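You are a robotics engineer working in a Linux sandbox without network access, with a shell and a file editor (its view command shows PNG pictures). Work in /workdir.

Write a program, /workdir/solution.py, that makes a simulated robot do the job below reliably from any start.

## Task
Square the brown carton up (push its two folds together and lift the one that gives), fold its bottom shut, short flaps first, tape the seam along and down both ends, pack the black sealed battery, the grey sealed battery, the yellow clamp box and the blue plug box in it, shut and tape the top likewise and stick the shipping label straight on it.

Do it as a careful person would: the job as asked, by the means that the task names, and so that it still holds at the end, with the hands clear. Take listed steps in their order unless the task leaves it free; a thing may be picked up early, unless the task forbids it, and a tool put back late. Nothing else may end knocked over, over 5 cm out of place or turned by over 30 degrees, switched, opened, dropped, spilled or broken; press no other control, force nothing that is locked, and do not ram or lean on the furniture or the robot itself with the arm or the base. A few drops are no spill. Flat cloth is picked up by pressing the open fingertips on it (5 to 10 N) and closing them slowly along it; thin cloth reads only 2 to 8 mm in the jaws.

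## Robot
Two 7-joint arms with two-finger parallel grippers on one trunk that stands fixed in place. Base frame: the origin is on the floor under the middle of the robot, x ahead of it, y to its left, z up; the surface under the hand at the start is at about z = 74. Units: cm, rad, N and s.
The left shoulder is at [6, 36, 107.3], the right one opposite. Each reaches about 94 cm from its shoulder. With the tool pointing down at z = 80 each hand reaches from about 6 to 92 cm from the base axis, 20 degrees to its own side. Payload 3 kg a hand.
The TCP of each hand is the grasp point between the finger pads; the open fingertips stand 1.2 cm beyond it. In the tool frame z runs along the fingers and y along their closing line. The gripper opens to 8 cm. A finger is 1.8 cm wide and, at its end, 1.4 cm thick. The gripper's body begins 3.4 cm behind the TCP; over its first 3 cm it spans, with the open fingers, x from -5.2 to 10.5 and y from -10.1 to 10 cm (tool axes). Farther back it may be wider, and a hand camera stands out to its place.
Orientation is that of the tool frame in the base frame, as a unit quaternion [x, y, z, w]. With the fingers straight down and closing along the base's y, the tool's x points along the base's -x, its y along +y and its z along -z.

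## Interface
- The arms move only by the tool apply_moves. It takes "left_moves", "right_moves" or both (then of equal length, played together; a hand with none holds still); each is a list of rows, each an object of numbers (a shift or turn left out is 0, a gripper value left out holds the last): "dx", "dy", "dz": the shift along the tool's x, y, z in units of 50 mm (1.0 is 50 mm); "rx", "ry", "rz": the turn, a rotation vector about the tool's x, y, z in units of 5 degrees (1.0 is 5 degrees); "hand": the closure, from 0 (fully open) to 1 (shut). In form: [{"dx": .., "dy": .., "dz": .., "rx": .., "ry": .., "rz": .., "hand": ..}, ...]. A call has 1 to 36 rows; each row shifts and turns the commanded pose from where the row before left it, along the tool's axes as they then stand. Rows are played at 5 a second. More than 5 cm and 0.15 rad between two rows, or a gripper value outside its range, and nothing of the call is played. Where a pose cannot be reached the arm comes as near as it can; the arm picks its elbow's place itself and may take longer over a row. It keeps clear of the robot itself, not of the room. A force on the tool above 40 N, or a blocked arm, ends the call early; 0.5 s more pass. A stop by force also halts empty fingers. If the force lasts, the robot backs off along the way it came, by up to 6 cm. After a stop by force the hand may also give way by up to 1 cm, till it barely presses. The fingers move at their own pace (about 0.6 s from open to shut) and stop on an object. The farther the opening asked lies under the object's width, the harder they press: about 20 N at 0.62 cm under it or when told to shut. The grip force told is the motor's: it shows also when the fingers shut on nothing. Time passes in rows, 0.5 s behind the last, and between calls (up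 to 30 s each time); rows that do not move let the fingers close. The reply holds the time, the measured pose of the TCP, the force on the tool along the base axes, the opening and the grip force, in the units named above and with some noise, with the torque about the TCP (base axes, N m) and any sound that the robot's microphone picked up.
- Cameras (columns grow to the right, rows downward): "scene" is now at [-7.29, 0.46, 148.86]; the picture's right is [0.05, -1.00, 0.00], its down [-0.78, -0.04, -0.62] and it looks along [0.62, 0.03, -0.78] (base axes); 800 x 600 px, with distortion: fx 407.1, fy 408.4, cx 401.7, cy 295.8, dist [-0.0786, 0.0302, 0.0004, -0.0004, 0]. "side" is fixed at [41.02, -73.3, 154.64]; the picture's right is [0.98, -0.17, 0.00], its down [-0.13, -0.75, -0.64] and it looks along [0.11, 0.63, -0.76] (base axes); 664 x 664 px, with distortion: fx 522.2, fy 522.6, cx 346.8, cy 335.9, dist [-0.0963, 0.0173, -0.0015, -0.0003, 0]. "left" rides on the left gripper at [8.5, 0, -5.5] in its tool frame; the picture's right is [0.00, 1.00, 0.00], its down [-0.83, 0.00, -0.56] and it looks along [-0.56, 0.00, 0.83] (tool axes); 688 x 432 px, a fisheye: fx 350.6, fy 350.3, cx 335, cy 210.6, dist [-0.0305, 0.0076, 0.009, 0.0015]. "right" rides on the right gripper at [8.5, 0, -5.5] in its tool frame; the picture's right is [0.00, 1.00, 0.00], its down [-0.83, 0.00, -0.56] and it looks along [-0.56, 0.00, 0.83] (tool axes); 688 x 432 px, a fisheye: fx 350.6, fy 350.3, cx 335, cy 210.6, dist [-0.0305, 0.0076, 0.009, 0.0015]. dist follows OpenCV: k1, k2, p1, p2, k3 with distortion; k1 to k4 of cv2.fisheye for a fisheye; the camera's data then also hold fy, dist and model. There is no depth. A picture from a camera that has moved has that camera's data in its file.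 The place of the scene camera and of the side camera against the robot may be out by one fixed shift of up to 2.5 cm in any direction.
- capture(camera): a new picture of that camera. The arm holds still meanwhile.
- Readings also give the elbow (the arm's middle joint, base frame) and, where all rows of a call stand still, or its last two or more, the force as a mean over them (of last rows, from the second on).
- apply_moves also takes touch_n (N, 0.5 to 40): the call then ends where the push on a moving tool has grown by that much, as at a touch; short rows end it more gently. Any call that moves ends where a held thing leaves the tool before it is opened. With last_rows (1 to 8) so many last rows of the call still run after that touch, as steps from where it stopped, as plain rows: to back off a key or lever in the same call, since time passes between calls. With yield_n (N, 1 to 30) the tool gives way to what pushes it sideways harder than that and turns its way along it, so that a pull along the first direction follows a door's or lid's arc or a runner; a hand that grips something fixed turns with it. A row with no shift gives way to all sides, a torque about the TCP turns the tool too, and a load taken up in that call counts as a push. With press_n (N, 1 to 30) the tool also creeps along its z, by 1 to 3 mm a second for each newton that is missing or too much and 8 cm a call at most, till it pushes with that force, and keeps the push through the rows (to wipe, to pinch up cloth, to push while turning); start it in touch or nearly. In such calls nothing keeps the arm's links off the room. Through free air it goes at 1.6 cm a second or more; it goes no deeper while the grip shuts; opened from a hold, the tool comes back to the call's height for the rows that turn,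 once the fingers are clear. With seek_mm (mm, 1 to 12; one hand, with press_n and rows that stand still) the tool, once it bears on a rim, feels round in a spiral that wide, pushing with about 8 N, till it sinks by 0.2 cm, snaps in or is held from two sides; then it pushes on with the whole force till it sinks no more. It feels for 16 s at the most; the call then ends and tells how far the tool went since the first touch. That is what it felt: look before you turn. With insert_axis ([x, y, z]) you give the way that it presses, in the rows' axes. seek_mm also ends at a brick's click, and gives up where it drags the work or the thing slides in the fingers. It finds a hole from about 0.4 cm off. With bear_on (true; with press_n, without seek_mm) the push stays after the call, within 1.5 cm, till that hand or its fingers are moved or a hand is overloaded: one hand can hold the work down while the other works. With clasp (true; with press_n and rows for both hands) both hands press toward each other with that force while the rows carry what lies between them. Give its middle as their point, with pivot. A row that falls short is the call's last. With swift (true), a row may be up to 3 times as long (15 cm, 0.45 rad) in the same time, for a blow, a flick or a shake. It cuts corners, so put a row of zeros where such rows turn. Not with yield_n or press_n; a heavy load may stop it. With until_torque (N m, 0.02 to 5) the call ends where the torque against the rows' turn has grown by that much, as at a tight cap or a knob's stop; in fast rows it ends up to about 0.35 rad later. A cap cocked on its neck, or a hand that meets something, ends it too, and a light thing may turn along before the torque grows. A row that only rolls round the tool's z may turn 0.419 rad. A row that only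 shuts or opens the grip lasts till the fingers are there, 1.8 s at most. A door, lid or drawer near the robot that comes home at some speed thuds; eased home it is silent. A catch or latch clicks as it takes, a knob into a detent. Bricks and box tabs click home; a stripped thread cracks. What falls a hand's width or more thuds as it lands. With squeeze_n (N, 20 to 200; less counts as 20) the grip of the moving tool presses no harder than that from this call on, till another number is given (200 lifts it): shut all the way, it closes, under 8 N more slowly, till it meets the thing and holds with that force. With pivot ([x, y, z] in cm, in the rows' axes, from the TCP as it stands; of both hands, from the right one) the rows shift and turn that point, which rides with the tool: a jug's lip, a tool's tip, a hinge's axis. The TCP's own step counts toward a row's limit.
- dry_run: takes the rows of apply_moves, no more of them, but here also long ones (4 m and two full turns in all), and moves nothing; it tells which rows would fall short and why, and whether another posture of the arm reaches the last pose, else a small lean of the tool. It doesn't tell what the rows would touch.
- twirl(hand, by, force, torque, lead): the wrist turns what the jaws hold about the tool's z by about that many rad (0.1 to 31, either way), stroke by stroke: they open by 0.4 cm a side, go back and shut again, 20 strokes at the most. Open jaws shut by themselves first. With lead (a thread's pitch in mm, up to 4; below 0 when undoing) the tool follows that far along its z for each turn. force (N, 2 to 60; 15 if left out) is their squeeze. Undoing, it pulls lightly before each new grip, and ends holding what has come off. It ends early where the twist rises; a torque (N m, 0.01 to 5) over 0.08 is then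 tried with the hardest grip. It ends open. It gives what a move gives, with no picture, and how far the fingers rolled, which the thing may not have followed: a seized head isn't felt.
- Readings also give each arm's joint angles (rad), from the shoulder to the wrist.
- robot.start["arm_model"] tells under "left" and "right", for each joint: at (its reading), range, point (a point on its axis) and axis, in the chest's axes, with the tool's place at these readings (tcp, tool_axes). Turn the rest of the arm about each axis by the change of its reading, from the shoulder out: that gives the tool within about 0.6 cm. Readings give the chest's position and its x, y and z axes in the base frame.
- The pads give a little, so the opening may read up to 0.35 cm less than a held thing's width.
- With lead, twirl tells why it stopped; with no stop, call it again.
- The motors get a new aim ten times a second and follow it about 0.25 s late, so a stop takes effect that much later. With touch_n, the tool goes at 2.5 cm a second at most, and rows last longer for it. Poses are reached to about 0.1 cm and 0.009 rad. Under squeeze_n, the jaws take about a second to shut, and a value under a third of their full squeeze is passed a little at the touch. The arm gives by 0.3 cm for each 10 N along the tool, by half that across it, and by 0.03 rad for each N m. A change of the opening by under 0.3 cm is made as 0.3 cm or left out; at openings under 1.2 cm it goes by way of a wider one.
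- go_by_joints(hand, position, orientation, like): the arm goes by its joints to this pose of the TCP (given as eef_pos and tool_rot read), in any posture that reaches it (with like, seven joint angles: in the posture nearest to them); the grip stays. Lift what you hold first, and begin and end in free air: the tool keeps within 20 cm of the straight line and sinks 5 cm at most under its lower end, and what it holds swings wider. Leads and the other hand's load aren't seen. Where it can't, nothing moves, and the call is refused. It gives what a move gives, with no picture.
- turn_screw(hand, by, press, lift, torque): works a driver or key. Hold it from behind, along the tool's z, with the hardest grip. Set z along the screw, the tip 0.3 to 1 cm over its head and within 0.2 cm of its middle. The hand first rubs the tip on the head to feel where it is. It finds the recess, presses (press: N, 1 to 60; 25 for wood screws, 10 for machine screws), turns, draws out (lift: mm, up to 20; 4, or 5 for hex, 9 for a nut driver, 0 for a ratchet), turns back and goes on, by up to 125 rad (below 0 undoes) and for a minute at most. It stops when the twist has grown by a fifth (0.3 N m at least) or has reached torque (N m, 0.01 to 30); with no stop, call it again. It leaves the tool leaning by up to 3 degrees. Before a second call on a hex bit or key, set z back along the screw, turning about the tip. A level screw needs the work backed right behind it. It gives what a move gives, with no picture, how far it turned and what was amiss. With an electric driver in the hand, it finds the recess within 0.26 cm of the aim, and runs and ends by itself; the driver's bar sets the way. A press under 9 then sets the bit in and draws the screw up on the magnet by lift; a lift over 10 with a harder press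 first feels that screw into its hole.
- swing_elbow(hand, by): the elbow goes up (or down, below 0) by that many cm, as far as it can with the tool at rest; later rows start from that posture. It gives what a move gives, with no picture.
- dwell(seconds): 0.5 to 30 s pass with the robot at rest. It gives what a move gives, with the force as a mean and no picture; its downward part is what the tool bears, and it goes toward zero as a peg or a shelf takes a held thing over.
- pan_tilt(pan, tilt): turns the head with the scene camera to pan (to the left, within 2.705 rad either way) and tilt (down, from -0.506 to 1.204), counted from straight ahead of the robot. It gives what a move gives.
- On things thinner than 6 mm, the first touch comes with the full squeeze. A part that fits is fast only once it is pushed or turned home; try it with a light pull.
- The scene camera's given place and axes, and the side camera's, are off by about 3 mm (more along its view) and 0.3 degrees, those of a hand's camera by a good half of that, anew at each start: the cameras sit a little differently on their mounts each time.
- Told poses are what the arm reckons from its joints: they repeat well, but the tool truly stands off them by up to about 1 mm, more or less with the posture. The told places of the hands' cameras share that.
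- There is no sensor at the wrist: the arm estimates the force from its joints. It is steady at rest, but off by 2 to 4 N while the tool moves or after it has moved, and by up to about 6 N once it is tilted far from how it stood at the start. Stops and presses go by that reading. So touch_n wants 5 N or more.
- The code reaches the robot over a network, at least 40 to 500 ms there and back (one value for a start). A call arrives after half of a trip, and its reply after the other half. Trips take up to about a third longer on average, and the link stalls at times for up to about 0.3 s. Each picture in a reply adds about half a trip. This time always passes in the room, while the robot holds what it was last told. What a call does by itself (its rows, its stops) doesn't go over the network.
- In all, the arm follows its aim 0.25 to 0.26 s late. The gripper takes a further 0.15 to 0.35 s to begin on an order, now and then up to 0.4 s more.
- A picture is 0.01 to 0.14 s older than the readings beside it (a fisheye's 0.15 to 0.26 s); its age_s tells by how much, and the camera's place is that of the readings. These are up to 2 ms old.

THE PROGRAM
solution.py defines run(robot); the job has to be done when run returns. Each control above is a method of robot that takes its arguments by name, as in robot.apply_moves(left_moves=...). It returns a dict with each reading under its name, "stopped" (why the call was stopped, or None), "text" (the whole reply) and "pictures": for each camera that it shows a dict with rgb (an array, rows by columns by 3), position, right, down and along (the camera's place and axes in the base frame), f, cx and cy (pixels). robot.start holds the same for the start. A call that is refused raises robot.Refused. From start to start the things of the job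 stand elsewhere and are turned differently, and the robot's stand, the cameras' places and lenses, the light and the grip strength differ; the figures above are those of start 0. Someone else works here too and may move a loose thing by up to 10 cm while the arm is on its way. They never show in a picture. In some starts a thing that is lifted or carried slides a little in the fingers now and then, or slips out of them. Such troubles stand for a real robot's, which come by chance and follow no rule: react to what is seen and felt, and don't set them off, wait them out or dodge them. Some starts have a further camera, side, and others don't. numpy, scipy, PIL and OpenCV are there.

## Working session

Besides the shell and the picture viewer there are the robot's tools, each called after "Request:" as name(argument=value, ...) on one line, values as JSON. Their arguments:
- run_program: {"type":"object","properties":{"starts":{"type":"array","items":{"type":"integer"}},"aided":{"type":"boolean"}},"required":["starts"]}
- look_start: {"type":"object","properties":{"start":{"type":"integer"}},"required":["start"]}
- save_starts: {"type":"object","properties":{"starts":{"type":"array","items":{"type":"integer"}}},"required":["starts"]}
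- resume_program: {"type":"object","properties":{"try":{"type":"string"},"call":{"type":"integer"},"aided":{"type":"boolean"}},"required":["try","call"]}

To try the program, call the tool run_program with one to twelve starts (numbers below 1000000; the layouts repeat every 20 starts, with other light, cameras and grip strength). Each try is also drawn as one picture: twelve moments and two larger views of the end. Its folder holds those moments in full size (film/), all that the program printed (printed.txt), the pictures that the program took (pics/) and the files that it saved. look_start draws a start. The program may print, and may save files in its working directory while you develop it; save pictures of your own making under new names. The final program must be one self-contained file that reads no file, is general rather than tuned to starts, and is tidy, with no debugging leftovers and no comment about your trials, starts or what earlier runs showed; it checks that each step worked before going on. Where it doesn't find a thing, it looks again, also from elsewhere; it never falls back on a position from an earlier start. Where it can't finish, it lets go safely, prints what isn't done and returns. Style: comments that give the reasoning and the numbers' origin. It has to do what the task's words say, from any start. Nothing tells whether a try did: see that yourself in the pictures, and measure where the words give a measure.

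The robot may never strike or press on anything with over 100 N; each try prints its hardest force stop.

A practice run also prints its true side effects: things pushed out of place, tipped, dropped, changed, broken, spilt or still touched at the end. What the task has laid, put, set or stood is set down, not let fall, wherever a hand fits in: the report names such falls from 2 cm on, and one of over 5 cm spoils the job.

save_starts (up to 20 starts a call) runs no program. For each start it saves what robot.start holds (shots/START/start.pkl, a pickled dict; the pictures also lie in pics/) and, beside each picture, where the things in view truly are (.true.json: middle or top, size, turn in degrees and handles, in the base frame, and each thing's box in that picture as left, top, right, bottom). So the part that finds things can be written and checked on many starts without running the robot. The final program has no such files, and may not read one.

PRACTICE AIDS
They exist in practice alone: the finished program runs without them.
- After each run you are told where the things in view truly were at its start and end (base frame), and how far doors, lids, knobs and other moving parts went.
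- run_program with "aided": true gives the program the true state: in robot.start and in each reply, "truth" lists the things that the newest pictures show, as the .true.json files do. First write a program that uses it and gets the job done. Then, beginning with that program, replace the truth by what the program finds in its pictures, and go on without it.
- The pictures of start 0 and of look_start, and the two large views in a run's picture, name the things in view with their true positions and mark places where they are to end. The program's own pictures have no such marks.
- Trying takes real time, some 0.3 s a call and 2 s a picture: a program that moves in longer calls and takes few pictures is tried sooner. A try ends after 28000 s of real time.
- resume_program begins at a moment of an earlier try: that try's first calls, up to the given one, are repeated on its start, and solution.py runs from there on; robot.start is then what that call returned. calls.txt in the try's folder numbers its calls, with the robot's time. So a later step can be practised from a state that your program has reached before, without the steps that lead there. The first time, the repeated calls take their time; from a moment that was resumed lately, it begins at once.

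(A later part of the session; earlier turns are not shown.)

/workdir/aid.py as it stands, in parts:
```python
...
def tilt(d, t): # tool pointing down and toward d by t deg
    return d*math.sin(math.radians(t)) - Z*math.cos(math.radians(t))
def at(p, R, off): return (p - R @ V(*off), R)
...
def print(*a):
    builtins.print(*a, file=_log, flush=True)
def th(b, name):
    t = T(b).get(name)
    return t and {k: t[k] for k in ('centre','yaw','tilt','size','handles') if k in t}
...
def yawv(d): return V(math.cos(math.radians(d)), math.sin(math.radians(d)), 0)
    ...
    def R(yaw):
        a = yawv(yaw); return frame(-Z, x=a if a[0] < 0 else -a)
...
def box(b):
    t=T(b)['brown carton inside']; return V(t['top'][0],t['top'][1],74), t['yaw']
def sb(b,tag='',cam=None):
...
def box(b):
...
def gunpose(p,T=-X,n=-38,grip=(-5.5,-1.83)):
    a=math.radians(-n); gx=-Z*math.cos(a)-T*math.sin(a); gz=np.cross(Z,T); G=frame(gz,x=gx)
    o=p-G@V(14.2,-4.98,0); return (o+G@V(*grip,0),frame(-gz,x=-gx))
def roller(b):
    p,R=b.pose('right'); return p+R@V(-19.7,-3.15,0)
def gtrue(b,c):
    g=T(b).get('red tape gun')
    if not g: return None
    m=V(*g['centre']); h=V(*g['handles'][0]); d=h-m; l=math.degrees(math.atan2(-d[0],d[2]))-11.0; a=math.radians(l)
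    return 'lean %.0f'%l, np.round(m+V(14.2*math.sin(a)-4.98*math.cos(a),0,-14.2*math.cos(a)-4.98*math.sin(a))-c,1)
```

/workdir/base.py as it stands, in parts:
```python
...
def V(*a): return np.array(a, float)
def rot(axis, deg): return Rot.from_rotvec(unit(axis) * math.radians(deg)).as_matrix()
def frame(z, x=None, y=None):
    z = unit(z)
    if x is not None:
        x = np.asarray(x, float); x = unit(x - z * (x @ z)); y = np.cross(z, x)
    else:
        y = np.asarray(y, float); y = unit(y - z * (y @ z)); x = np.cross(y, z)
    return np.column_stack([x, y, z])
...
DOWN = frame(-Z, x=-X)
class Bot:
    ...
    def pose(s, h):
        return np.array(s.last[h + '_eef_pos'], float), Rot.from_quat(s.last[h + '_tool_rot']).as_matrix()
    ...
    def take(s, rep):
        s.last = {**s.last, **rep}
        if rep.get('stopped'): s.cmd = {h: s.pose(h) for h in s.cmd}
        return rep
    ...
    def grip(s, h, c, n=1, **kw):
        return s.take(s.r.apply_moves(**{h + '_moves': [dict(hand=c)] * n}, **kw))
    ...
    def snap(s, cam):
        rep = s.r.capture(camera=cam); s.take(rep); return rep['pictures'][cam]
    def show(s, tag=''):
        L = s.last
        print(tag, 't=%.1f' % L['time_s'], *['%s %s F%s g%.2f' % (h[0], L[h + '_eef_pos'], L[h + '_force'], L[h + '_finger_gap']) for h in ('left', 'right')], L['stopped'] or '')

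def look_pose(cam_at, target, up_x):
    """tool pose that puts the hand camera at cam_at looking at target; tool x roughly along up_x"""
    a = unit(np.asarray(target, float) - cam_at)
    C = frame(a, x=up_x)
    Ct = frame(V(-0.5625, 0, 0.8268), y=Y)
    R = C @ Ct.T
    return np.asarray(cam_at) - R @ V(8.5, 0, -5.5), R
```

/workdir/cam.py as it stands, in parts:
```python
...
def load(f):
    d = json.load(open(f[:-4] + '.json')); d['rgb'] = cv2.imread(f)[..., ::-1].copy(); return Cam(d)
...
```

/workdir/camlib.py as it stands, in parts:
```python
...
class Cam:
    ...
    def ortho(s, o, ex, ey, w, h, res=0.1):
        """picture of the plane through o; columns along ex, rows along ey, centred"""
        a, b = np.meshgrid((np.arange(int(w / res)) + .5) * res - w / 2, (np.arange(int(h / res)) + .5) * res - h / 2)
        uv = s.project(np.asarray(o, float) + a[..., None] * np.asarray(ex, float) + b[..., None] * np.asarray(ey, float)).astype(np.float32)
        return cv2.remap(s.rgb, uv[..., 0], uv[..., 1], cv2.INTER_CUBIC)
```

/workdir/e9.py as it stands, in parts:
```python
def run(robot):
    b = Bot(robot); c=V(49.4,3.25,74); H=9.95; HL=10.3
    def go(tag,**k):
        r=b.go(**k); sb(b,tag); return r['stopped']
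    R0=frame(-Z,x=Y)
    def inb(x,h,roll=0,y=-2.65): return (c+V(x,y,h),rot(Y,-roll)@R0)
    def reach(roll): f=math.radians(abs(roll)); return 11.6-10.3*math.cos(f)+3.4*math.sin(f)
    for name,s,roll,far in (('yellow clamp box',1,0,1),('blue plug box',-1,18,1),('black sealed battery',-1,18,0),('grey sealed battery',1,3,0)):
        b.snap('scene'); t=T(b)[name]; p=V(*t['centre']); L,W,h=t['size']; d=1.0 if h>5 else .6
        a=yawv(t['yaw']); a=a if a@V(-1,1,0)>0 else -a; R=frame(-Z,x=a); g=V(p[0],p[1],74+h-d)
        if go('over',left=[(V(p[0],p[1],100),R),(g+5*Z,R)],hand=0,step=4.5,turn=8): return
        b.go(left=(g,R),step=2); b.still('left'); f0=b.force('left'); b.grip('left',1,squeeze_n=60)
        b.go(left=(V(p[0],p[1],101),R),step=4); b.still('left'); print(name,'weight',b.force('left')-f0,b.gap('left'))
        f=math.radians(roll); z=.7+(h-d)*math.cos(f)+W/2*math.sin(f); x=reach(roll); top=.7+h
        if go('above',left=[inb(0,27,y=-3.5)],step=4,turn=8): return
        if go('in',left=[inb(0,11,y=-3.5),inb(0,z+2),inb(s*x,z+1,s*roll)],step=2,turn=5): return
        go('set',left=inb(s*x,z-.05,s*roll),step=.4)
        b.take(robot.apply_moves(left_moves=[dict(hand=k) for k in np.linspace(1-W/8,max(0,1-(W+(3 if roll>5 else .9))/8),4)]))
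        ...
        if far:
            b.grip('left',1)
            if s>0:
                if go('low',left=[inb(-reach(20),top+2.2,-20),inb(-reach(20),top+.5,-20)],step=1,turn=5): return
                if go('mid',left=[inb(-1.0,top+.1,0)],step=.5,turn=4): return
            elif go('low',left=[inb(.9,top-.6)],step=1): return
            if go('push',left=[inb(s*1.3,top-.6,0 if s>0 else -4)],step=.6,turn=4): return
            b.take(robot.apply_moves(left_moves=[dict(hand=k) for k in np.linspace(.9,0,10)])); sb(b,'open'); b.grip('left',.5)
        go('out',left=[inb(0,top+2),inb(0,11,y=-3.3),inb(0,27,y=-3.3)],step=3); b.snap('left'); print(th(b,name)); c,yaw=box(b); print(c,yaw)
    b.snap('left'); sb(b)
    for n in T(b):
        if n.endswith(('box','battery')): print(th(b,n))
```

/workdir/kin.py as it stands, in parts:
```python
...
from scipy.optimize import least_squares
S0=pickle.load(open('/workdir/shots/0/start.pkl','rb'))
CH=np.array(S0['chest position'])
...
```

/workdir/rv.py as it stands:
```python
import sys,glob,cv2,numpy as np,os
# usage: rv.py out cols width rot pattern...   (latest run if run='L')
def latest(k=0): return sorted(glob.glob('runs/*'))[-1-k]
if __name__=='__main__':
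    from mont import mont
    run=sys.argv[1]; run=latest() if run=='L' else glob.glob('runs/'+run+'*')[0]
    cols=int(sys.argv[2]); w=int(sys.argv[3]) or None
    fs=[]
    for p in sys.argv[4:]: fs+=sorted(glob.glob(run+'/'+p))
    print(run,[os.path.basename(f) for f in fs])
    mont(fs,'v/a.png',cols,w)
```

```bash
cd /workdir; python3 - <<'E'
s=open('e9.py').read()
s=s.replace("""    R0=frame(-Z,x=Y)
""","""    R0=frame(-Z,x=Y)
    def pin(s,x,a=0,r=6.8):
        q=rot(X,-s*a); return (c+x*X+s*8.68*Y+HL*Z+q@V(0,0,r),q@DOWN)
    go('52',right=pin(-1,-5,52),step=1,turn=4)
    b.grip('left',.6); go('off',left=pin(1,5,0,16),step=4); b.snap('scene'); sb(b,'','side'); print(box(b))
""")
s=s.replace("; c,yaw=box(b); print(c,yaw)","")
s=s.replace("""    b.snap('left'); sb(b)
""","""    go('40',right=pin(-1,-5,38),step=1,turn=4); b.grip('right',.6)
    go('off',right=[pin(-1,-5,38,14),(c-30*Y+28*Z,DOWN)],step=4,turn=8); b.snap('left'); sb(b,'','scene')
""")
s=s.replace("""r=b.go(**k); sb(b,tag); return r['stopped']""","""r=b.go(**k)
        if tag not in ('over','above','up','low','out') or r['stopped']: sb(b,tag)
        return r['stopped']""")
open('e9.py','w').write(s)
E
cat base.py camlib.py aid.py e9.py > solution.py
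```

```text
(no output)
```

Request:
resume_program(try="039_start5", call=162, aided=true)

```text
start 5: the program ran to its end; ended at 472 s after 77 calls; force stops 0; side effects: none; picture: runs/042_start5/film.png
truly, at the start (base frame, cm): brown carton middle [49.0, 13.3, 74.2], turned -86.0 degrees; black sealed battery middle [53.5, 33.4, 76.9], turned 175.0 degrees; brown carton inside top [44.5, 13.0, 82.8], turned -86.0 degrees; grey sealed battery middle [73.4, 32.6, 76.9], turned -49.0 degrees; yellow clamp box middle [46.4, 51.3, 76.0], turned 40.0 degrees; blue plug box middle [70.5, 16.9, 76.2], turned -33.0 degrees; shipping label middle [70.5, -25.0, 81.5], turned -90.0 degrees; brown carton back top flap middle [59.5, -3.0, 75.2], turned to 0.0 degrees (shut 90.0, open 0.0); brown carton back wall middle [50.1, -3.6, 75.2], turned to 178.0 degrees (shut 90.0, open 0.0); brown carton front top flap middle [58.3, 13.9, 74.2], turned to 0.0 degrees (shut 90.0, open 0.0); brown carton left top flap middle [57.7, 17.4, 74.9], turned to 0.0 degrees (shut 90.0, open 0.0); brown carton back bottom flap middle [40.7, -4.2, 75.2], turned to 0.0 degrees (shut 90.0, open 0.0); brown carton left wall middle [48.8, 16.8, 74.9], turned to 2.0 degrees (shut 90.0, open 0.0); label feeder middle [73.1, -25.0, 77.7], turned -90.0 degrees; carton leaflet middle [92.9, 0.0, 87.3], turned -90.0 degrees; brown carton front bottom flap middle [39.6, 12.7, 74.2], turned to 0.0 degrees (shut 90.0, open 0.0)
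truly, at the end (base frame, cm): brown carton middle [48.9, 11.9, 79.4], turned 0.0 degrees; black sealed battery middle [45.1, 0.5, 77.6], turned 92.0 degrees; brown carton inside top [48.9, 3.3, 74.9], turned 0.0 degrees; grey sealed battery middle [51.6, 0.6, 77.3], turned -89.0 degrees; yellow clamp box middle [58.6, -0.4, 76.8], turned -92.0 degrees; blue plug box middle [40.3, 0.4, 77.0], turned -89.0 degrees; shipping label middle [70.5, -25.0, 81.5], turned -90.0 degrees; brown carton back top flap middle [49.6, -7.9, 87.9], turned to -33.8 degrees (shut 90.0, open 0.0); brown carton front top flap middle [48.9, 11.9, 88.8], turned to -0.3 degrees (shut 90.0, open 0.0); brown carton right top flap middle [61.5, 3.2, 88.3], turned to -1.5 degrees (shut 90.0, open 0.0); brown carton left top flap middle [37.1, 3.1, 88.3], turned to 0.1 degrees (shut 90.0, open 0.0); brown carton back wall middle [49.6, -5.4, 79.2], turned to 92.3 degrees (shut 90.0, open 0.0); brown carton right wall middle [61.4, 3.3, 79.3], turned to 87.7 degrees (shut 90.0, open 0.0); brown carton left wall middle [37.0, 3.2, 79.3], turned to 87.7 degrees (shut 90.0, open 0.0); red tape gun middle [49.3, -30.9, 76.9], turned 35.0 degrees; brown carton back bottom flap middle [49.6, -1.1, 74.2], turned to 89.5 degrees (shut 90.0, open 0.0)
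truly, parts that move: brown carton back top flap turns from 90 (shut) to 0 (open) degrees: 0 at the start, -61.2 to 1.5 on the way, -33.8 at the end; brown carton back wall turns from 90 (shut) to 0 (open) degrees: 178 at the start, 92.3 to 178 on the way, 92.3 at the end; brown carton front top flap turns from 90 (shut) to 0 (open) degrees: 0 at the start, -0.7 to 0 on the way, -0.3 at the end; brown carton left top flap turns from 90 (shut) to 0 (open) degrees: 0 at the start, 0 to 0.1 on the way, 0.1 at the end; brown carton back bottom flap turns from 90 (shut) to 0 (open) degrees: 0 at the start, 0 to 90 on the way, 89.5 at the end; brown carton left wall turns from 90 (shut) to 0 (open) degrees: 2 at the start, 2 to 87.7 on the way, 87.7 at the end; brown carton front bottom flap turns from 90 (shut) to 0 (open) degrees: 0 at the start, 0 to 90.2 on the way, 89.7 at the end; brown carton right top flap turns from 90 (shut) to 0 (open) degrees: -0 at the start, -1.5 to -0 on the way, -1.5 at the end
```

```bash
cd /workdir; ./lg 200
```

```text
52 kt=-52 | [-2.3, -1.1, 1.5] [2.2, 1.2, -0.2] 
off TILT92 kt=-50 | [0.3, -1.5, -0.3] [1.1, 0.3, -0.1] 
 kt=-50 | [0.3, -1.5, -0.3] [1.1, 0.3, -0.1] 
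(array([49.25,  3.35, 74.  ]), 0.0)
yellow clamp box weight [ 0.5  0.1 -2.3] 4.98
in TILT96 kt=-45 | [-1.6, 0.8, -1.4] [-1.3, -0.2, -0.5] 
set TILT92 kt=-50 | [-2.6, -3.3, 5.4] [1.1, 4.3, -0.8] 
mid TILT92 kt=-49 | [-1.2, 0.9, 0.2] [0.5, 1.8, -0.1] 
push kt=-51 | [-3.4, -0.7, 6.8] [2.9, 3.6, -0.4] 
open kt=-50 | [-0.1, -0.1, 1.6] [0.5, 0.8, 1.5] 
{'centre': [58.6, -0.3, 76.8], 'yaw': -92.0, 'tilt': 1, 'size': [8.5, 5.0, 4.0]}
blue plug box weight [-0.7 -0.6 -0.7] 4.21
in B[48.9, 3.4, 74.9] y0 kt=-51 | [-0.1, -0.1, 0.7] [-1.4, 0.0, 0.8] 
set B[48.9, 3.4, 74.9] y0 kb=89 kt=-51 | [-2.3, 0.2, 1.4] [-0.9, -0.1, 0.4] 
push B[48.9, 3.4, 74.9] y0 kb=89 kt=-51 | [-0.3, -0.6, 0.5] [-0.4, 0.6, 0.2] 
open B[48.9, 3.4, 74.9] y0 kb=89 kt=-51 | [-0.2, 0.1, 0.2] [-1.3, 0.3, 1.3] 
{'centre': [40.3, 0.4, 77.0], 'yaw': -89.0, 'tilt': 1, 'size': [8.0, 4.5, 4.5]}
black sealed battery weight [-1.2 -0.6 -6.2] 4.28
in B[48.9, 3.4, 74.9] y0 kb=89 kt=-51 | [-0.5, -0.2, -5.3] [-1.2, -0.5, 1.5] 
set B[48.9, 3.4, 74.9] y0 kb=89 kt=-51 | [-1.2, 0.1, -4.6] [-1.1, -0.3, 1.1] 
{'centre': [45.3, 0.5, 77.7], 'yaw': 92.0, 'tilt': 1, 'size': [9.7, 4.3, 5.8]}
grey sealed battery weight [ 0.7  0.2 -1.6] 2.48
in B[48.9, 3.3, 74.9] y0 kb=89 kt=-51 | [-1.3, 4.8, 6.5] [-0.6, -0.4, 1.4] 
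set B[48.9, 3.3, 74.9] y0 kb=89 kt=-51 | [6.7, 6.7, 24.9] [0.1, -0.9, 1.3] 
{'centre': [51.6, 0.6, 77.3], 'yaw': -89.0, 'tilt': 0, 'size': [9.7, 2.5, 5.8]}
40 B[48.9, 3.3, 74.9] y0 kt=-38 rt=-2 | [0.2, 1.1, 1.5] [1.3, 0.2, 0.2] 
off B[48.9, 3.3, 74.9] y0 kt=-34 rt=-2 | [-1.2, 0.2, 1.0] [-0.1, 0.6, -0.4] 
 B[48.9, 3.3, 74.9] y0 kt=-34 rt=-2 | [-1.2, 0.2, 1.0] [-0.1, 0.6, -0.4] 
{'centre': [45.1, 0.5, 77.6], 'yaw': 92.0, 'tilt': 1, 'size': [9.7, 4.3, 5.8]}
{'centre': [51.6, 0.6, 77.3], 'yaw': -89.0, 'tilt': 0, 'size': [9.7, 2.5, 5.8]}
{'centre': [58.6, -0.4, 76.8], 'yaw': -92.0, 'tilt': 1, 'size': [8.5, 5.0, 4.0]}
{'centre': [40.3, 0.4, 77.0], 'yaw': -89.0, 'tilt': 1, 'size': [8.0, 4.5, 4.5]}
```

```bash
cd /workdir; cat > t3.py <<'E'
import pickle,cv2,numpy as np
from base import *
from camlib import Cam
S=pickle.load(open('shots/0/start.pkl','rb')); c=Cam(S['pictures']['right']); p=np.array(S['right_eef_pos']); R=Rot.from_quat(S['right_tool_rot']).as_matrix()
res=.02; im=c.ortho(p+R@V(.9,6,-1),R[:,1],R[:,2],10,7,res)[...,::-1].copy()
for y in range(1,12): u=int((y-1)/res); cv2.line(im,(u,0),(u,350),(0,255,255),1); cv2.putText(im,str(y),(u+2,12),0,.4,(0,0,255),1)
for z in range(-4,3): v=int((z+4.5)/res); cv2.line(im,(0,v),(500,v),(0,255,255),1); cv2.putText(im,str(z),(2,v-2),0,.4,(0,0,255),1)
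cv2.imwrite('v/a.png',im)
E
python3 t3.py
```

```text
(no output)
```

View /workdir/v/a.png

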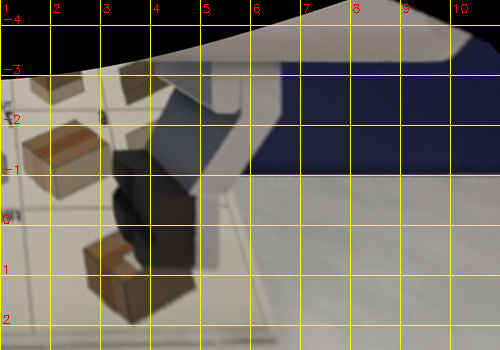

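```bash
cd /workdir; tail -14 runs/042_start5/calls.txt; cp e9.py e10.py; cat > e9.py <<'E'
def run(robot):
    b = Bot(robot); b.show(); print(b.last['left_joint angles'],b.last['left_elbow'],b.last['left_wrist_torque']); sb(b,'','scene side left right'); print(th(b,'grey sealed battery'),th(b,'black sealed battery'))
E
cat base.py camlib.py aid.py e9.py > solution.py
```

```text
226 451.3 s apply_moves
227 452.3 s apply_moves
228 455.2 s apply_moves
229 458.0 s apply_moves
230 459.2 s apply_moves
231 461.8 s apply_moves
232 463.8 s apply_moves
233 466.0 s apply_moves
234 466.1 s capture
235 467.7 s apply_moves
236 469.7 s apply_moves
237 471.9 s apply_moves
238 472.0 s capture
239 472.2 s capture
```

Request:
resume_program(try="042_start5", call=230, aided=true)

```text
start 5: the program ran to its end; ended at 460 s after 4 calls; force stops 0; side effects: pk carton back top is still touched; pk twelve is still touched; pk six is still touched; picture: runs/043_start5/film.png
truly, at the start (base frame, cm): brown carton middle [49.0, 13.3, 74.2], turned -86.0 degrees; black sealed battery middle [53.5, 33.4, 76.9], turned 175.0 degrees; brown carton inside top [44.5, 13.0, 82.8], turned -86.0 degrees; grey sealed battery middle [73.4, 32.6, 76.9], turned -49.0 degrees; yellow clamp box middle [46.4, 51.3, 76.0], turned 40.0 degrees; blue plug box middle [70.5, 16.9, 76.2], turned -33.0 degrees; shipping label middle [70.5, -25.0, 81.5], turned -90.0 degrees; brown carton back top flap middle [59.5, -3.0, 75.2], turned to 0.0 degrees (shut 90.0, open 0.0); brown carton back wall middle [50.1, -3.6, 75.2], turned to 178.0 degrees (shut 90.0, open 0.0); brown carton front top flap middle [58.3, 13.9, 74.2], turned to 0.0 degrees (shut 90.0, open 0.0);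 brown carton left top flap middle [57.7, 17.4, 74.9], turned to 0.0 degrees (shut 90.0, open 0.0); brown carton back bottom flap middle [40.7, -4.2, 75.2], turned to 0.0 degrees (shut 90.0, open 0.0); brown carton left wall middle [48.8, 16.8, 74.9], turned to 2.0 degrees (shut 90.0, open 0.0); label feeder middle [73.1, -25.0, 77.7], turned -90.0 degrees; carton leaflet middle [92.9, 0.0, 87.3], turned -90.0 degrees; brown carton front bottom flap middle [39.6, 12.7, 74.2], turned to 0.0 degrees (shut 90.0, open 0.0)
truly, at the end (base frame, cm): brown carton middle [48.9, 11.9, 79.4], turned 0.0 degrees; black sealed battery middle [46.3, 0.6, 77.8], turned 92.0 degrees; brown carton inside top [48.9, 3.3, 74.9], turned 0.0 degrees; grey sealed battery middle [51.6, 0.7, 78.9], turned -90.0 degrees; yellow clamp box middle [58.6, -0.4, 76.8], turned -92.0 degrees; blue plug box middle [40.3, 0.4, 77.0], turned -89.0 degrees; shipping label middle [70.5, -25.0, 81.5], turned -90.0 degrees; brown carton back top flap middle [49.6, -8.9, 87.0], turned to -51.0 degrees (shut 90.0, open 0.0); brown carton back wall middle [49.6, -5.4, 79.2], turned to 92.3 degrees (shut 90.0, open 0.0); brown carton back bottom flap middle [49.6, -1.1, 74.2], turned to 89.4 degrees (shut 90.0, open 0.0); brown carton right bottom flap middle [57.1, 3.2, 74.6], turned to 89.7 degrees (shut 90.0, open 0.0); brown carton front bottom flap middle [48.9, 7.7, 74.3], turned to 89.7 degrees (shut 90.0, open 0.0); brown carton right wall middle [61.4, 3.3, 79.3], turned to 87.7 degrees (shut 90.0, open 0.0); brown carton left bottom flap middle [41.3, 3.4, 74.6], turned to 89.7 degrees (shut 90.0, open 0.0); brown carton right top flap middle [61.4, 3.2, 88.3], turned to -0.5 degrees (shut 90.0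, open 0.0); brown carton front top flap middle [48.9, 11.9, 88.8], turned to -0.3 degrees (shut 90.0, open 0.0)
truly, parts that move: brown carton back top flap turns from 90 (shut) to 0 (open) degrees: 0 at the start, -61.2 to 0 on the way, -51 at the end; brown carton back wall turns from 90 (shut) to 0 (open) degrees: 178 at the start, 92.3 to 178 on the way, 92.3 at the end; brown carton front top flap turns from 90 (shut) to 0 (open) degrees: 0 at the start, -0.4 to 0 on the way, -0.3 at the end; brown carton left top flap turns from 90 (shut) to 0 (open) degrees: 0 at the start, 0 to 0.1 on the way, 0.1 at the end; brown carton back bottom flap turns from 90 (shut) to 0 (open) degrees: 0 at the start, 0 to 89.9 on the way, 89.4 at the end; brown carton left wall turns from 90 (shut) to 0 (open) degrees: 2 at the start, 2 to 87.7 on the way, 87.7 at the end; brown carton front bottom flap turns from 90 (shut) to 0 (open) degrees: 0 at the start, 0 to 90.2 on the way, 89.7 at the end; brown carton right top flap turns from 90 (shut) to 0 (open) degrees: -0 at the start, -0.5 to -0 on the way, -0.5 at the end
```

```bash
cd /workdir; ./lg 300; python3 rv.py L 2 600 'pics/*_left.png' 'pics/*_side.png'
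```

```text
 t=459.2 l [51.48, 0.66, 80.71] F[6.7, 6.7, 24.9] g2.48 r [44.37, -10.81, 88.52] F[0.1, -0.9, 1.3] g0.32 
[-0.072, 0.674, 0.712, 2.087, -0.806, 0.627, -0.37] [30.9, 32.41, 128.09] [0.18, 0.46, -0.18]
 B[48.9, 3.3, 74.9] y0 kb=89 kt=-51 | [6.7, 6.7, 24.9] [0.1, -0.9, 1.3] 
{'centre': [51.6, 0.7, 78.9], 'yaw': -90.0, 'tilt': 3, 'size': [9.7, 2.5, 5.8]} {'centre': [46.3, 0.6, 77.8], 'yaw': 92.0, 'tilt': 20, 'size': [9.7, 4.3, 5.8]}
runs/043_start5 ['294_left.png', '293_side.png']
```

View /workdir/v/a.png

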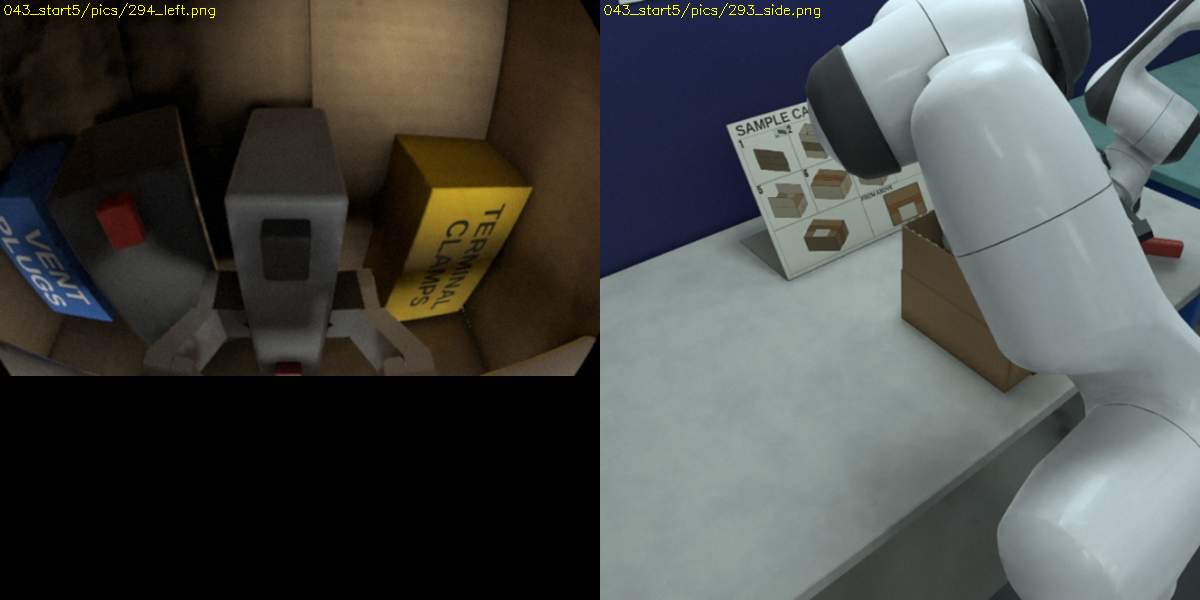

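```bash
cd /workdir; ls shots/0 shots/0/pics; cat > t4.py <<'E'
import json,glob
for s in range(20):
    T={}
    for f in glob.glob('shots/%d/pics/*.true.json'%s):
        d=json.load(open(f)); d=d if isinstance(d,list) else d.get('things',d)
        for t in d: T[t['name']]=t
    def f(n):
        t=T.get(n); return '(%3.0f,%3.0f,%4d)'%(t['centre'][0],t['centre'][1],t['yaw']) if t else '      -       '
    print('%2d'%s,'C',f('brown carton'),'k',f('black sealed battery'),'g',f('grey sealed battery'),'y',f('yellow clamp box'),'b',f('blue plug box'),'G',f('red tape gun'),'F',f('label feeder'),'L',f('carton leaflet'),T['brown carton']['centre'][2])
print(T['carton leaflet'],T['label feeder'],T['shipping label'],sorted(T))
E
python3 t4.py
```

```text
shots/0:
pics
start.pkl

shots/0/pics:
000_left.json
000_left.png
000_left.true.json
000_right.json
000_right.png
000_right.true.json
000_scene.json
000_scene.png
000_scene.true.json
000_side.json
000_side.png
000_side.true.json
 0 C ( 43, -6, -82) k ( 41, 14,  77) g ( 59, 22, -57) y ( 48, 33,  30) b ( 66,  4,  57) G ( 50,-49,  31) F ( 75,-38, -95) L ( 94,-24, -91) 74.2
 1 C ( 43,  8, -83) k ( 45, 27,-179) g ( 38, 40,  81) y ( 64, 16, 167) b ( 65, 40, 139) G ( 39,-35,  34) F ( 66,-34, -91) L ( 83,  4, -83) 74.2
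 2 C ( 44,  8, -74) k ( 48, 29,-165) g ( 35, 42, -62) y ( 45, 41, 171) b ( 60, 32, 115) G       -        F ( 70,-28, -86) L ( 88,  3, -91) 74.2
 3 C ( 39,  6, -95) k ( 69, 19, -55) g ( 33, 28, -74) y ( 43, 34,-144) b ( 55, 25,-166) G       -        F ( 64,-36, -86) L ( 86,-14, -93) 74.2
 4 C ( 54,  3,-123) k ( 35, 24,  66) g ( 56, 28, 121) y ( 41, 39,  85) b ( 68, 31, 101) G       -        F       -        L       -        74.2
 5 C ( 49, 13, -86) k ( 54, 33, 175) g ( 73, 33, -49) y ( 46, 51,  40) b ( 70, 17, -33) G       -        F ( 73,-25, -90) L ( 93,  0, -90) 74.2Traceback (most recent call last):
  File "/workdir/t4.py", line 9, in <module>
    print('%2d'%s,'C',f('brown carton'),'k',f('black sealed battery'),'g',f('grey sealed battery'),'y',f('yellow clamp box'),'b',f('blue plug box'),'G',f('red tape gun'),'F',f('label feeder'),'L',f('carton leaflet'),T['brown carton']['centre'][2])
                                                                                                                                                                                                                        ~^^^^^^^^^^^^^^^^
KeyError: 'brown carton'
```

```bash
cd /workdir; ls runs/002_start0 runs/003_start0 | head -30; sed -i "s/,T\['brown carton'\]\['centre'\]\[2\])/)/; s/^print(T.*//; s/range(20)/range(6,20)/" t4.py; python3 t4.py; python3 -c "
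import json
for t in json.load(open('shots/0/pics/000_scene.true.json')): print({k:v for k,v in t.items() if k!='box'})" | cut -c1-220
```

```text
runs/002_start0:
calls.txt
film
film.png
pics
printed.txt
solution.py

runs/003_start0:
calls.txt
film
film.png
pics
printed.txt
solution.py
 6 C       -        k ( 42, 25,-150) g ( 49, 36,  26) y ( 71, 17, -66) b ( 65, 41,  56) G       -        F       -        L       -       
 7 C ( 37, 11, -91) k ( 37, 28, 174) g ( 62, 24, 141) y ( 60, -9, 127) b ( 49, 42, -10) G       -        F       -        L       -       
 8 C       -        k ( 48, 28, 173) g ( 84, 40, 170) y ( 64, 36,  -4) b ( 46, 44,   9) G       -        F       -        L       -       
 9 C ( 44, 19, -46) k ( 52, 38, 144) g ( 61, 40,-100) y ( 55, 54, 160) b ( 36, 44,-127) G       -        F ( 65,-23, -90) L       -       
10 C ( 55, -9,-102) k ( 80, -2, -48) g ( 53, 15, 143) y ( 45, 31,  62) b ( 58, 36,  30) G       -        F       -        L       -       
11 C ( 44,  7, -93) k ( 67, 30, 137) g ( 51, 24,-164) y ( 66, 15, -17) b ( 42, 38,  81) G       -        F       -        L       -       
12 C ( 36, -3, -73) k ( 40, 17,-160) g ( 39, 28, -99) y ( 53, 24,  46) b ( 58, 36,  -6) G ( 40,-44,  36) F ( 65,-38, -93) L ( 79, -5, -85)
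13 C ( 37,  7, -91) k ( 50, 42,  51) g ( 61, 35,  50) y ( 39, 39,  98) b ( 64, 12,  13) G       -        F ( 63,-35, -90) L ( 83,-10, -90)
14 C ( 42,  1,  13) k ( 34, 20, 173) g ( 47, 31, 138) y ( 48, 43,  80) b ( 70, 34,-115) G       -        F ( 65,-28, -91) L       -       
15 C ( 46,  2, -61) k ( 43, 25, -86) g ( 62, 26, -92) y ( 72, 12,  63) b ( 52, 37, 149) G       -        F       -        L       -       
16 C ( 52,  9, -57) k ( 45, 43, -89) g ( 73, 21,  62) y ( 75,  6, -44) b ( 69, 36, -73) G ( 50,-36,  35) F ( 74,-22, -90) L ( 95,  7, -94)
17 C ( 58,  8, -90) k ( 63, 36, -64) g ( 58, 47,   5) y ( 78, 18,  23) b ( 76, 40, -89) G ( 54,-36,  35) F       -        L       -       
18 C ( 58, -2, -90) k ( 77,  8, 119) g ( 55, 15, -11) y ( 68, 37,-178) b ( 45, 19,  90) G       -        F       -        L       -       
19 C ( 38, 12, -77) k ( 52, 35,  65) g ( 35, 32, 175) y ( 68, 12, -94) b ( 67, 31, 131) G       -        F       -        L ( 84, -0, -87)Traceback (most recent call last):
  File "<string>", line 3, in <module>
    for t in json.load(open('shots/0/pics/000_scene.true.json')): print({k:v for k,v in t.items() if k!='box'})
                                                                                        ^^^^^^^
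AttributeError: 'str' object has no attribute 'items'
```

```bash
cd /workdir; cat > e9.py <<'E'
def run(robot):
    b = Bot(robot); c=V(49.25,3.3,74); H=9.95; HL=H+.35
    def go(tag,**k):
        r=b.go(**k); sb(b,tag); return r['stopped']
    def J(): print('   ',b.last['left_joint angles'],b.last['right_joint angles'])
    R=frame(tilt(Y,20),x=Y)
    if go('park',left=(c+22*Y+(H+18)*Z,frame(-Z,x=Y-X)),right=(c-14*Y+(H+16)*Z,R),hand=1,step=4.5,turn=8): return
    for s in (1,-1):
        def F(a,r=8.6,dz=0):
            a=math.radians(a); return at(c+s*X*(12.17-r*math.sin(a))+(H+r*math.cos(a)+dz)*Z,R,(-.9,0,1.2))
        b.go(right=[F(0,12),F(0,9.3)],step=3,turn=8)
        if go(108,right=[F(a,8.6,-.3) for a in (0,5,10,20,30,45,60,75,90,100,108)],step=.8): return
        b.take(robot.dwell(seconds=3))
        go('up',right=[F(a,r) for a,r in ((90,8.6),(70,8.6),(50,10),(30,13))],step=1.5); J()
    Rh=frame(tilt(Y,25),x=Y)
    def Hd(h): return at(c-2.8*Y+(H+h)*Z,Rh,(-.9,0,1.2))
    b.go(right=[Hd(12),Hd(5)],hand=0,step=3)
    go('hold',right=Hd(-.2),step=1)
    d=rot(Z,-35)@X; Re=frame(tilt(d,20),x=-d)
    def E(a,r=8.6,dz=-.3):
        a=math.radians(a); return at(c-9.5*X+Y*(8.68-r*math.sin(a))+Z*(HL+r*math.cos(a)+dz),Re,(.9,0,1.2))
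    if go('over',left=[E(0,13),E(0,9.5)],step=3): return
    J()
    if go(44,left=[E(k) for k in (0,5,10,20,30,44)],step=.8): return
    Rp=frame(tilt(Y,50),x=Y)
    def P(a,r=6.8):
        a=math.radians(a)
        return at(c+4*X-Y*(8.68-r*math.sin(a)+.18*math.cos(a))+Z*(HL+r*math.cos(a)+.18*math.sin(a)),Rp,(.9 if a<math.radians(40) else -.9,0,1.2))
    if go('out',right=[(Hd(6)[0]-2*Y,None),(Hd(14)[0]-8*Y,None),P(-50,14)],step=4,turn=8): return
    b.grip('right',.7)
    if go(89,left=[E(k) for k in (52,60,70,80)]+[E(89,8.4,.1)],right=[P(-50,14)]*3+[P(-50,10),P(-50,7.2)],step=.8): return
    b.take(robot.dwell(seconds=3))
    Rq=frame(tilt(-Y,30),x=Y)
    def Q(h,y=3,x=-2): return at(c+x*X+y*Y+Z*(HL+.18+h),Rq,(.9,0,1.2))
    if go('over',left=[E(70,8.6,.2),E(50,9,.3),E(40,13),Q(11,6),Q(6,3.5)],step=3): return
    go('down',left=[Q(3,3.5),Q(.2)],step=.8)
    b.go(left=[b.cmd['left']]*5, press_n=8, bear_on=True); sb(b,'press'); J()
    for a in ((-35,-15,0),(15,30,45),(60,75,88)):
        if go(a[-1],right=[P(k,6.8 if k<50 else 6) for k in a],step=1): return
    b.take(robot.dwell(seconds=5)); b.cmd['left']=b.pose('left')
    go('free',right=[P(*a) for a in [(70,6),(52,6),(30,7),(10,10),(0,16)]],left=[Q(h,y) for h,y in ((1,3),(3,3.5),(6,5),(9,7),(12,9))],step=2)
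    b.go(right=(V(45,-30,100),DOWN),left=(V(45,25,100),frame(-Z,x=Y-X)),step=4.5,turn=8); sb(b,'free','scene side'); print(th(b,'red tape gun'),box(b))
E
cat base.py camlib.py aid.py e9.py > solution.py
```

```text
(no output)
```

Request:
resume_program(try="042_start5", call=239, aided=true)

```text
start 5: the program ran to its end; ended at 549 s after 28 calls; force stops 0; side effects: none; picture: runs/044_start5/film.png
truly, at the start (base frame, cm): brown carton middle [49.0, 13.3, 74.2], turned -86.0 degrees; black sealed battery middle [53.5, 33.4, 76.9], turned 175.0 degrees; brown carton inside top [44.5, 13.0, 82.8], turned -86.0 degrees; grey sealed battery middle [73.4, 32.6, 76.9], turned -49.0 degrees; yellow clamp box middle [46.4, 51.3, 76.0], turned 40.0 degrees; blue plug box middle [70.5, 16.9, 76.2], turned -33.0 degrees; shipping label middle [70.5, -25.0, 81.5], turned -90.0 degrees; brown carton back top flap middle [59.5, -3.0, 75.2], turned to 0.0 degrees (shut 90.0, open 0.0); brown carton back wall middle [50.1, -3.6, 75.2], turned to 178.0 degrees (shut 90.0, open 0.0); brown carton front top flap middle [58.3, 13.9, 74.2], turned to 0.0 degrees (shut 90.0, open 0.0); brown carton left top flap middle [57.7, 17.4, 74.9], turned to 0.0 degrees (shut 90.0, open 0.0); brown carton back bottom flap middle [40.7, -4.2, 75.2], turned to 0.0 degrees (shut 90.0, open 0.0); brown carton left wall middle [48.8, 16.8, 74.9], turned to 2.0 degrees (shut 90.0, open 0.0); label feeder middle [73.1, -25.0, 77.7], turned -90.0 degrees; carton leaflet middle [92.9, 0.0, 87.3], turned -90.0 degrees; brown carton front bottom flap middle [39.6, 12.7, 74.2], turned to 0.0 degrees (shut 90.0, open 0.0)
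truly, at the end (base frame, cm): brown carton middle [48.9, 12.1, 79.2], turned 0.0 degrees; black sealed battery middle [45.2, 0.6, 77.6], turned 92.0 degrees; brown carton inside top [48.9, 3.4, 74.8], turned 0.0 degrees; grey sealed battery middle [51.6, 0.7, 77.2], turned -89.0 degrees; yellow clamp box middle [58.6, -0.2, 76.7], turned -91.0 degrees; blue plug box middle [40.4, 0.5, 77.0], turned -89.0 degrees; shipping label middle [70.5, -25.0, 81.5], turned -90.0 degrees; brown carton front top flap middle [48.9, 8.6, 86.9], turned to 53.0 degrees (shut 90.0, open 0.0); red tape gun middle [49.3, -30.9, 76.9], turned 35.0 degrees; brown carton left top flap middle [41.4, 3.5, 84.0], turned to 88.9 degrees (shut 90.0, open 0.0); brown carton right top flap middle [57.1, 3.3, 84.0], turned to 88.9 degrees (shut 90.0, open 0.0); brown carton back top flap middle [49.6, -2.0, 87.1], turned to 50.3 degrees (shut 90.0, open 0.0); brown carton left wall middle [37.1, 3.3, 79.2], turned to 87.7 degrees (shut 90.0, open 0.0); brown carton front bottom flap middle [48.9, 7.7, 74.2], turned to 90.0 degrees (shut 90.0, open 0.0); brown carton back wall middle [49.7, -5.3, 79.2], turned to 92.3 degrees (shut 90.0, open 0.0); brown carton left bottom flap middle [41.4, 3.5, 74.5], turned to 89.7 degrees (shut 90.0, open 0.0)
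truly, parts that move: brown carton back top flap turns from 90 (shut) to 0 (open) degrees: 0 at the start, -51.2 to 88 on the way, 50.3 at the end; brown carton back wall turns from 90 (shut) to 0 (open) degrees: 178 at the start, 92.3 to 178 on the way, 92.3 at the end; brown carton front top flap turns from 90 (shut) to 0 (open) degrees: 0 at the start, -0.3 to 90 on the way, 53 at the end; brown carton left top flap turns from 90 (shut) to 0 (open) degrees: 0 at the start, 0 to 112.3 on the way, 88.9 at the end; brown carton back bottom flap turns from 90 (shut) to 0 (open) degrees: 0 at the start, 0 to 90 on the way, 90 at the end; brown carton left wall turns from 90 (shut) to 0 (open) degrees: 2 at the start, 2 to 87.7 on the way, 87.7 at the end; brown carton front bottom flap turns from 90 (shut) to 0 (open) degrees: 0 at the start, 0 to 90 on the way, 90 at the end; brown carton right bottom flap turns from 90 (shut) to 0 (open) degrees: 89.7 at the start, 89.7 to 89.7 on the way, 89.7 at the end
```

```bash
cd /workdir; ./lg 200
```

```text
park B[48.9, 3.3, 74.9] y0 kt=-34 rt=-2 | [-0.2, -0.4, 0.1] [-0.8, 0.8, -1.0] 
108 B[48.9, 3.3, 74.8] y0 kt=-34 rt=115 | [-0.2, -0.6, 1.2] [0.6, 0.7, 2.6] 
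up B[48.9, 3.3, 74.8] y0 kt=-34 rt=66 | [-0.4, -0.5, 0.6] [-0.4, 0.4, -1.0] 
    [-0.684, -0.384, 0.902, 2.466, 0.368, 0.953, -0.826] [0.827, 0.297, -0.195, 2.023, 0.543, 0.689, 1.82]
108 B[48.9, 3.3, 74.8] y0 kt=-34 lt=112 rt=82 | [-1.1, 0.5, -0.3] [0.4, 0.3, 6.7] 
up B[48.9, 3.3, 74.8] y0 kt=-34 lt=64 rt=66 | [-1.4, 0.5, -0.1] [-0.9, 0.1, -1.5] 
    [-0.682, -0.382, 0.901, 2.466, 0.368, 0.953, -0.826] [0.951, 0.066, -0.164, 2.353, 0.522, 0.534, 1.936]
hold B[48.9, 3.3, 74.8] y0 kt=-34 lt=93 rt=94 | [-1.4, -0.1, 0.2] [-1.8, -0.7, 2.5] 
over B[48.9, 3.3, 74.8] y0 kt=-34 lt=93 rt=94 | [0.0, 0.3, 1.5] [-2.1, 1.0, 2.1] 
    [-0.309, -0.466, 1.108, 2.78, 1.021, 0.4, -0.705] [0.824, 0.377, -0.124, 2.236, 1.026, 0.438, 1.361]
44 B[48.9, 3.3, 74.8] y0 ft=46 kt=-34 lt=93 rt=94 | [-2.0, -1.1, 9.2] [-1.1, 0.5, 3.5] 
out B[48.9, 3.3, 74.8] y0 ft=46 kt=-34 lt=89 rt=85 | [-2.1, -1.3, 8.8] [-0.4, 0.5, 0.2] 
89 B[48.9, 3.3, 74.8] y0 ft=89 kt=-34 lt=90 rt=90 | [0.2, -2.1, 3.9] [0.1, 0.4, -0.7] 
over B[48.9, 3.3, 74.8] y0 ft=49 kt=-34 lt=89 rt=85 | [0.2, 0.5, 0.9] [-0.4, 0.1, -0.2] 
down B[48.9, 3.3, 74.8] y0 ft=87 kt=-34 lt=90 rt=90 | [-2.4, -0.2, 5.1] [-0.6, 0.1, -0.2] 
press B[48.9, 3.3, 74.8] y0 ft=90 kt=-34 lt=90 rt=90 | [-0.6, 3.0, 7.6] [-0.5, 0.0, -0.3] 
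    [-0.162, 0.321, 0.768, 2.45, 0.937, 0.276, -1.904] [0.658, 0.283, -0.393, 2.332, 1.438, 0.939, 0.707]
0 B[48.9, 3.3, 74.8] y0 ft=90 kt=-1 lt=90 rt=90 | [0.0, 3.2, 6.6] [-1.7, -3.4, -0.8] 
45 B[48.9, 3.4, 74.8] y0 ft=90 kt=43 lt=90 rt=90 | [-1.0, 5.4, 7.0] [-0.1, -7.5, 0.6] 
88 B[48.9, 3.4, 74.8] y0 ft=90 kt=88 lt=90 rt=90 | [-0.5, 3.0, 7.6] [0.9, 1.8, 5.4] 
free B[48.9, 3.4, 74.8] y0 ft=53 kt=50 lt=89 rt=89 | [-0.3, 1.1, -1.0] [-0.3, -1.5, -0.7] 
free B[48.9, 3.4, 74.8] y0 ft=53 kt=50 lt=89 rt=89 | [1.5, -0.2, 0.0] [-1.0, 0.2, -0.6] 
{'centre': [49.3, -30.9, 76.9], 'yaw': 35.0, 'tilt': 0, 'size': [30.7, 12.5, 5.8], 'handles': [[42.7, -37.7, 76.9]]} (array([48.9,  3.4, 74. ]), 0.0)
```

```bash
cd /workdir; cat > e9.py <<'E'
def run(robot):
    b = Bot(robot); c=V(49.25,3.4,74); top=10.48
    def go(tag,**k):
        r=b.go(**k); sb(b,tag); print('     ',np.round(roller(b)-c-top*Z,1),gtrue(b,c+top*Z),r.get('heard'),b.last['right_joint angles']); return r['stopped']
    g = T(b)['red tape gun']; gx=yawv(g['yaw']); G=frame(Z,x=gx)
    grip=V(*g['centre'])+G@V(-5.5,-1.83,0); R=frame(-Z,x=-gx)
    d=rot(Z,-52)@X; RL=frame(tilt(d,33),x=-d)
    def Hd(h): return at(c-7.5*X+(top+h)*Z,RL,(.9,0,1.2))
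    b.go(right=[(grip+10*Z,R),(grip,R)],left=[Hd(12),Hd(6)],hand=0,step=4)
    b.grip('right',1,squeeze_n=200); b.go(left=Hd(.3),step=.8)
    b.go(left=[b.cmd['left']]*5,press_n=16,bear_on=True); sb(b,'press')
    def Gp(x,h,l=8,y=0): return gunpose(c+x*X+y*Y+(top+h)*Z,n=-l)
    if go('there',right=[(grip+12*Z,R),(grip+30*Z,R),Gp(17,17-top,8,-24),Gp(17,17-top),Gp(15,-5)],step=3): return
    if go('wall',right=Gp(13.1,-5),step=.4): return
    if go('half',right=[Gp(13.1,-.3)]+[Gp(12.2+1.0*math.cos(a),1.0*math.sin(a)) for a in (.5,1,1.57)]+[Gp(1,1.05)],step=.7): return
    RL=frame(tilt(-Y,38),x=Y); p,Q=b.cmd['left']=b.pose('left')
    def Hd(h): return at(c-2*X+6.3*Y+(top+h)*Z,RL,(.9,0,1.2))
    if go('aside',left=[(p+3*Z,Q),(p+5*Z+6*Y,Q),Hd(4),Hd(.3)],step=2): return
    b.go(left=[b.cmd['left']]*5,press_n=14,bear_on=True)
    k=dict(step=.7,turn=3)
    if go(-12,right=[Gp(-5,1.05,20),Gp(-12.3,1.1,50)],**k): return
    if go('corner',right=[Gp(-13.2,.9,52),Gp(-13.9,0,55),Gp(-13.8,-.8,55),Gp(-13.2,-1.5,55)],**k): return
    if go('down',right=[Gp(-13.2,-7,55)],**k): return
    if go('cut',right=[Gp(-13.2,-7,39)],step=.6,turn=2): return
    if go('off',right=[Gp(-15,-7,39),Gp(-17,-3,35),Gp(-18,3,35,-4)],step=1): return
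    p,Q=b.cmd['left']=b.pose('left')
    if go('back',right=[gunpose(V(40,-13,94),n=-25),gunpose(V(62,-20,92),n=-8),(grip+30*Z,R),(grip+1*Z,R)],left=[(p+5*Z,Q),(p+8*Z+12*Y,Q),(p+8*Z+16*Y,Q),(p+8*Z+16*Y,Q)],step=3.5): return
    b.go(right=(grip,R),step=.5); b.grip('right',.4); b.go(right=(grip+18*Z,R),step=4); b.snap('scene'); print(th(b,'red tape gun'))
    for s in (1,-1):
        r=b.go(left=[(c+V(0,14,24),frame(-Z,x=Y-X)),look_pose(c+V(s*24,8,22),c+V(s*12,0,6),s*X+.6*Y)] if s<0 else [look_pose(c+V(26,14,22),c+V(12,0,6),Y)],step=4,turn=8); b.snap('left')
E
cat base.py camlib.py aid.py e9.py > solution.py
```

```text
(no output)
```

Request:
resume_program(try="044_start5", call=267, aided=true)

```text
start 5: the program ran to its end; ended at 623 s after 26 calls; force stops 0; side effects: none; picture: runs/045_start5/film.png
truly, at the start (base frame, cm): brown carton middle [49.0, 13.3, 74.2], turned -86.0 degrees; black sealed battery middle [53.5, 33.4, 76.9], turned 175.0 degrees; brown carton inside top [44.5, 13.0, 82.8], turned -86.0 degrees; grey sealed battery middle [73.4, 32.6, 76.9], turned -49.0 degrees; yellow clamp box middle [46.4, 51.3, 76.0], turned 40.0 degrees; blue plug box middle [70.5, 16.9, 76.2], turned -33.0 degrees; shipping label middle [70.5, -25.0, 81.5], turned -90.0 degrees; brown carton back top flap middle [59.5, -3.0, 75.2], turned to 0.0 degrees (shut 90.0, open 0.0); brown carton back wall middle [50.1, -3.6, 75.2], turned to 178.0 degrees (shut 90.0, open 0.0); brown carton front top flap middle [58.3, 13.9, 74.2], turned to 0.0 degrees (shut 90.0, open 0.0); brown carton left top flap middle [57.7, 17.4, 74.9], turned to 0.0 degrees (shut 90.0, open 0.0); brown carton back bottom flap middle [40.7, -4.2, 75.2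], turned to 0.0 degrees (shut 90.0, open 0.0); brown carton left wall middle [48.8, 16.8, 74.9], turned to 2.0 degrees (shut 90.0, open 0.0); label feeder middle [73.1, -25.0, 77.7], turned -90.0 degrees; carton leaflet middle [92.9, 0.0, 87.3], turned -90.0 degrees; brown carton front bottom flap middle [39.6, 12.7, 74.2], turned to 0.0 degrees (shut 90.0, open 0.0)
truly, at the end (base frame, cm): brown carton middle [49.1, 11.9, 79.2], turned 1.0 degrees; shipping label middle [70.5, -25.0, 81.5], turned -90.0 degrees; brown carton left top flap middle [41.7, 3.3, 83.9], turned to 90.0 degrees (shut 90.0, open 0.0); brown carton left wall middle [37.3, 3.1, 79.2], turned to 87.8 degrees (shut 90.0, open 0.0); brown carton front top flap middle [49.2, 7.6, 84.3], turned to 90.3 degrees (shut 90.0, open 0.0); red tape gun middle [49.2, -31.2, 76.9], turned 35.0 degrees; brown carton back top flap middle [49.9, -1.1, 84.3], turned to 90.2 degrees (shut 90.0, open 0.0); brown carton front bottom flap middle [49.2, 7.6, 74.2], turned to 90.0 degrees (shut 90.0, open 0.0); brown carton back wall middle [49.9, -5.5, 79.2], turned to 92.2 degrees (shut 90.0, open 0.0); brown carton back bottom flap middle [49.9, -1.1, 74.2], turned to 90.0 degrees (shut 90.0, open 0.0); brown carton right top flap middle [57.4, 3.2, 83.9], turned to 90.0 degrees (shut 90.0, open 0.0); label feeder middle [73.1, -25.0, 77.7], turned -90.0 degrees
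truly, parts that move: brown carton back top flap turns from 90 (shut) to 0 (open) degrees: 0 at the start, -33.8 to 90.3 on the way, 90.2 at the end; brown carton back wall turns from 90 (shut) to 0 (open) degrees: 178 at the start, 92.2 to 178 on the way, 92.2 at the end; brown carton front top flap turns from 90 (shut) to 0 (open) degrees: 0 at the start, -0.3 to 90.3 on the way, 90.3 at the end; brown carton left top flap turns from 90 (shut) to 0 (open) degrees: 0 at the start, 0 to 112.3 on the way, 90 at the end; brown carton back bottom flap turns from 90 (shut) to 0 (open) degrees: 0 at the start, 0 to 90 on the way, 90 at the end; brown carton left wall turns from 90 (shut) to 0 (open) degrees: 2 at the start, 2 to 87.8 on the way, 87.8 at the end; brown carton front bottom flap turns from 90 (shut) to 0 (open) degrees: 0 at the start, 0 to 90 on the way, 90 at the end; brown carton right top flap turns from 90 (shut) to 0 (open) degrees: -1.5 at the start, -1.5 to 114.7 on the way, 90 at the end
```

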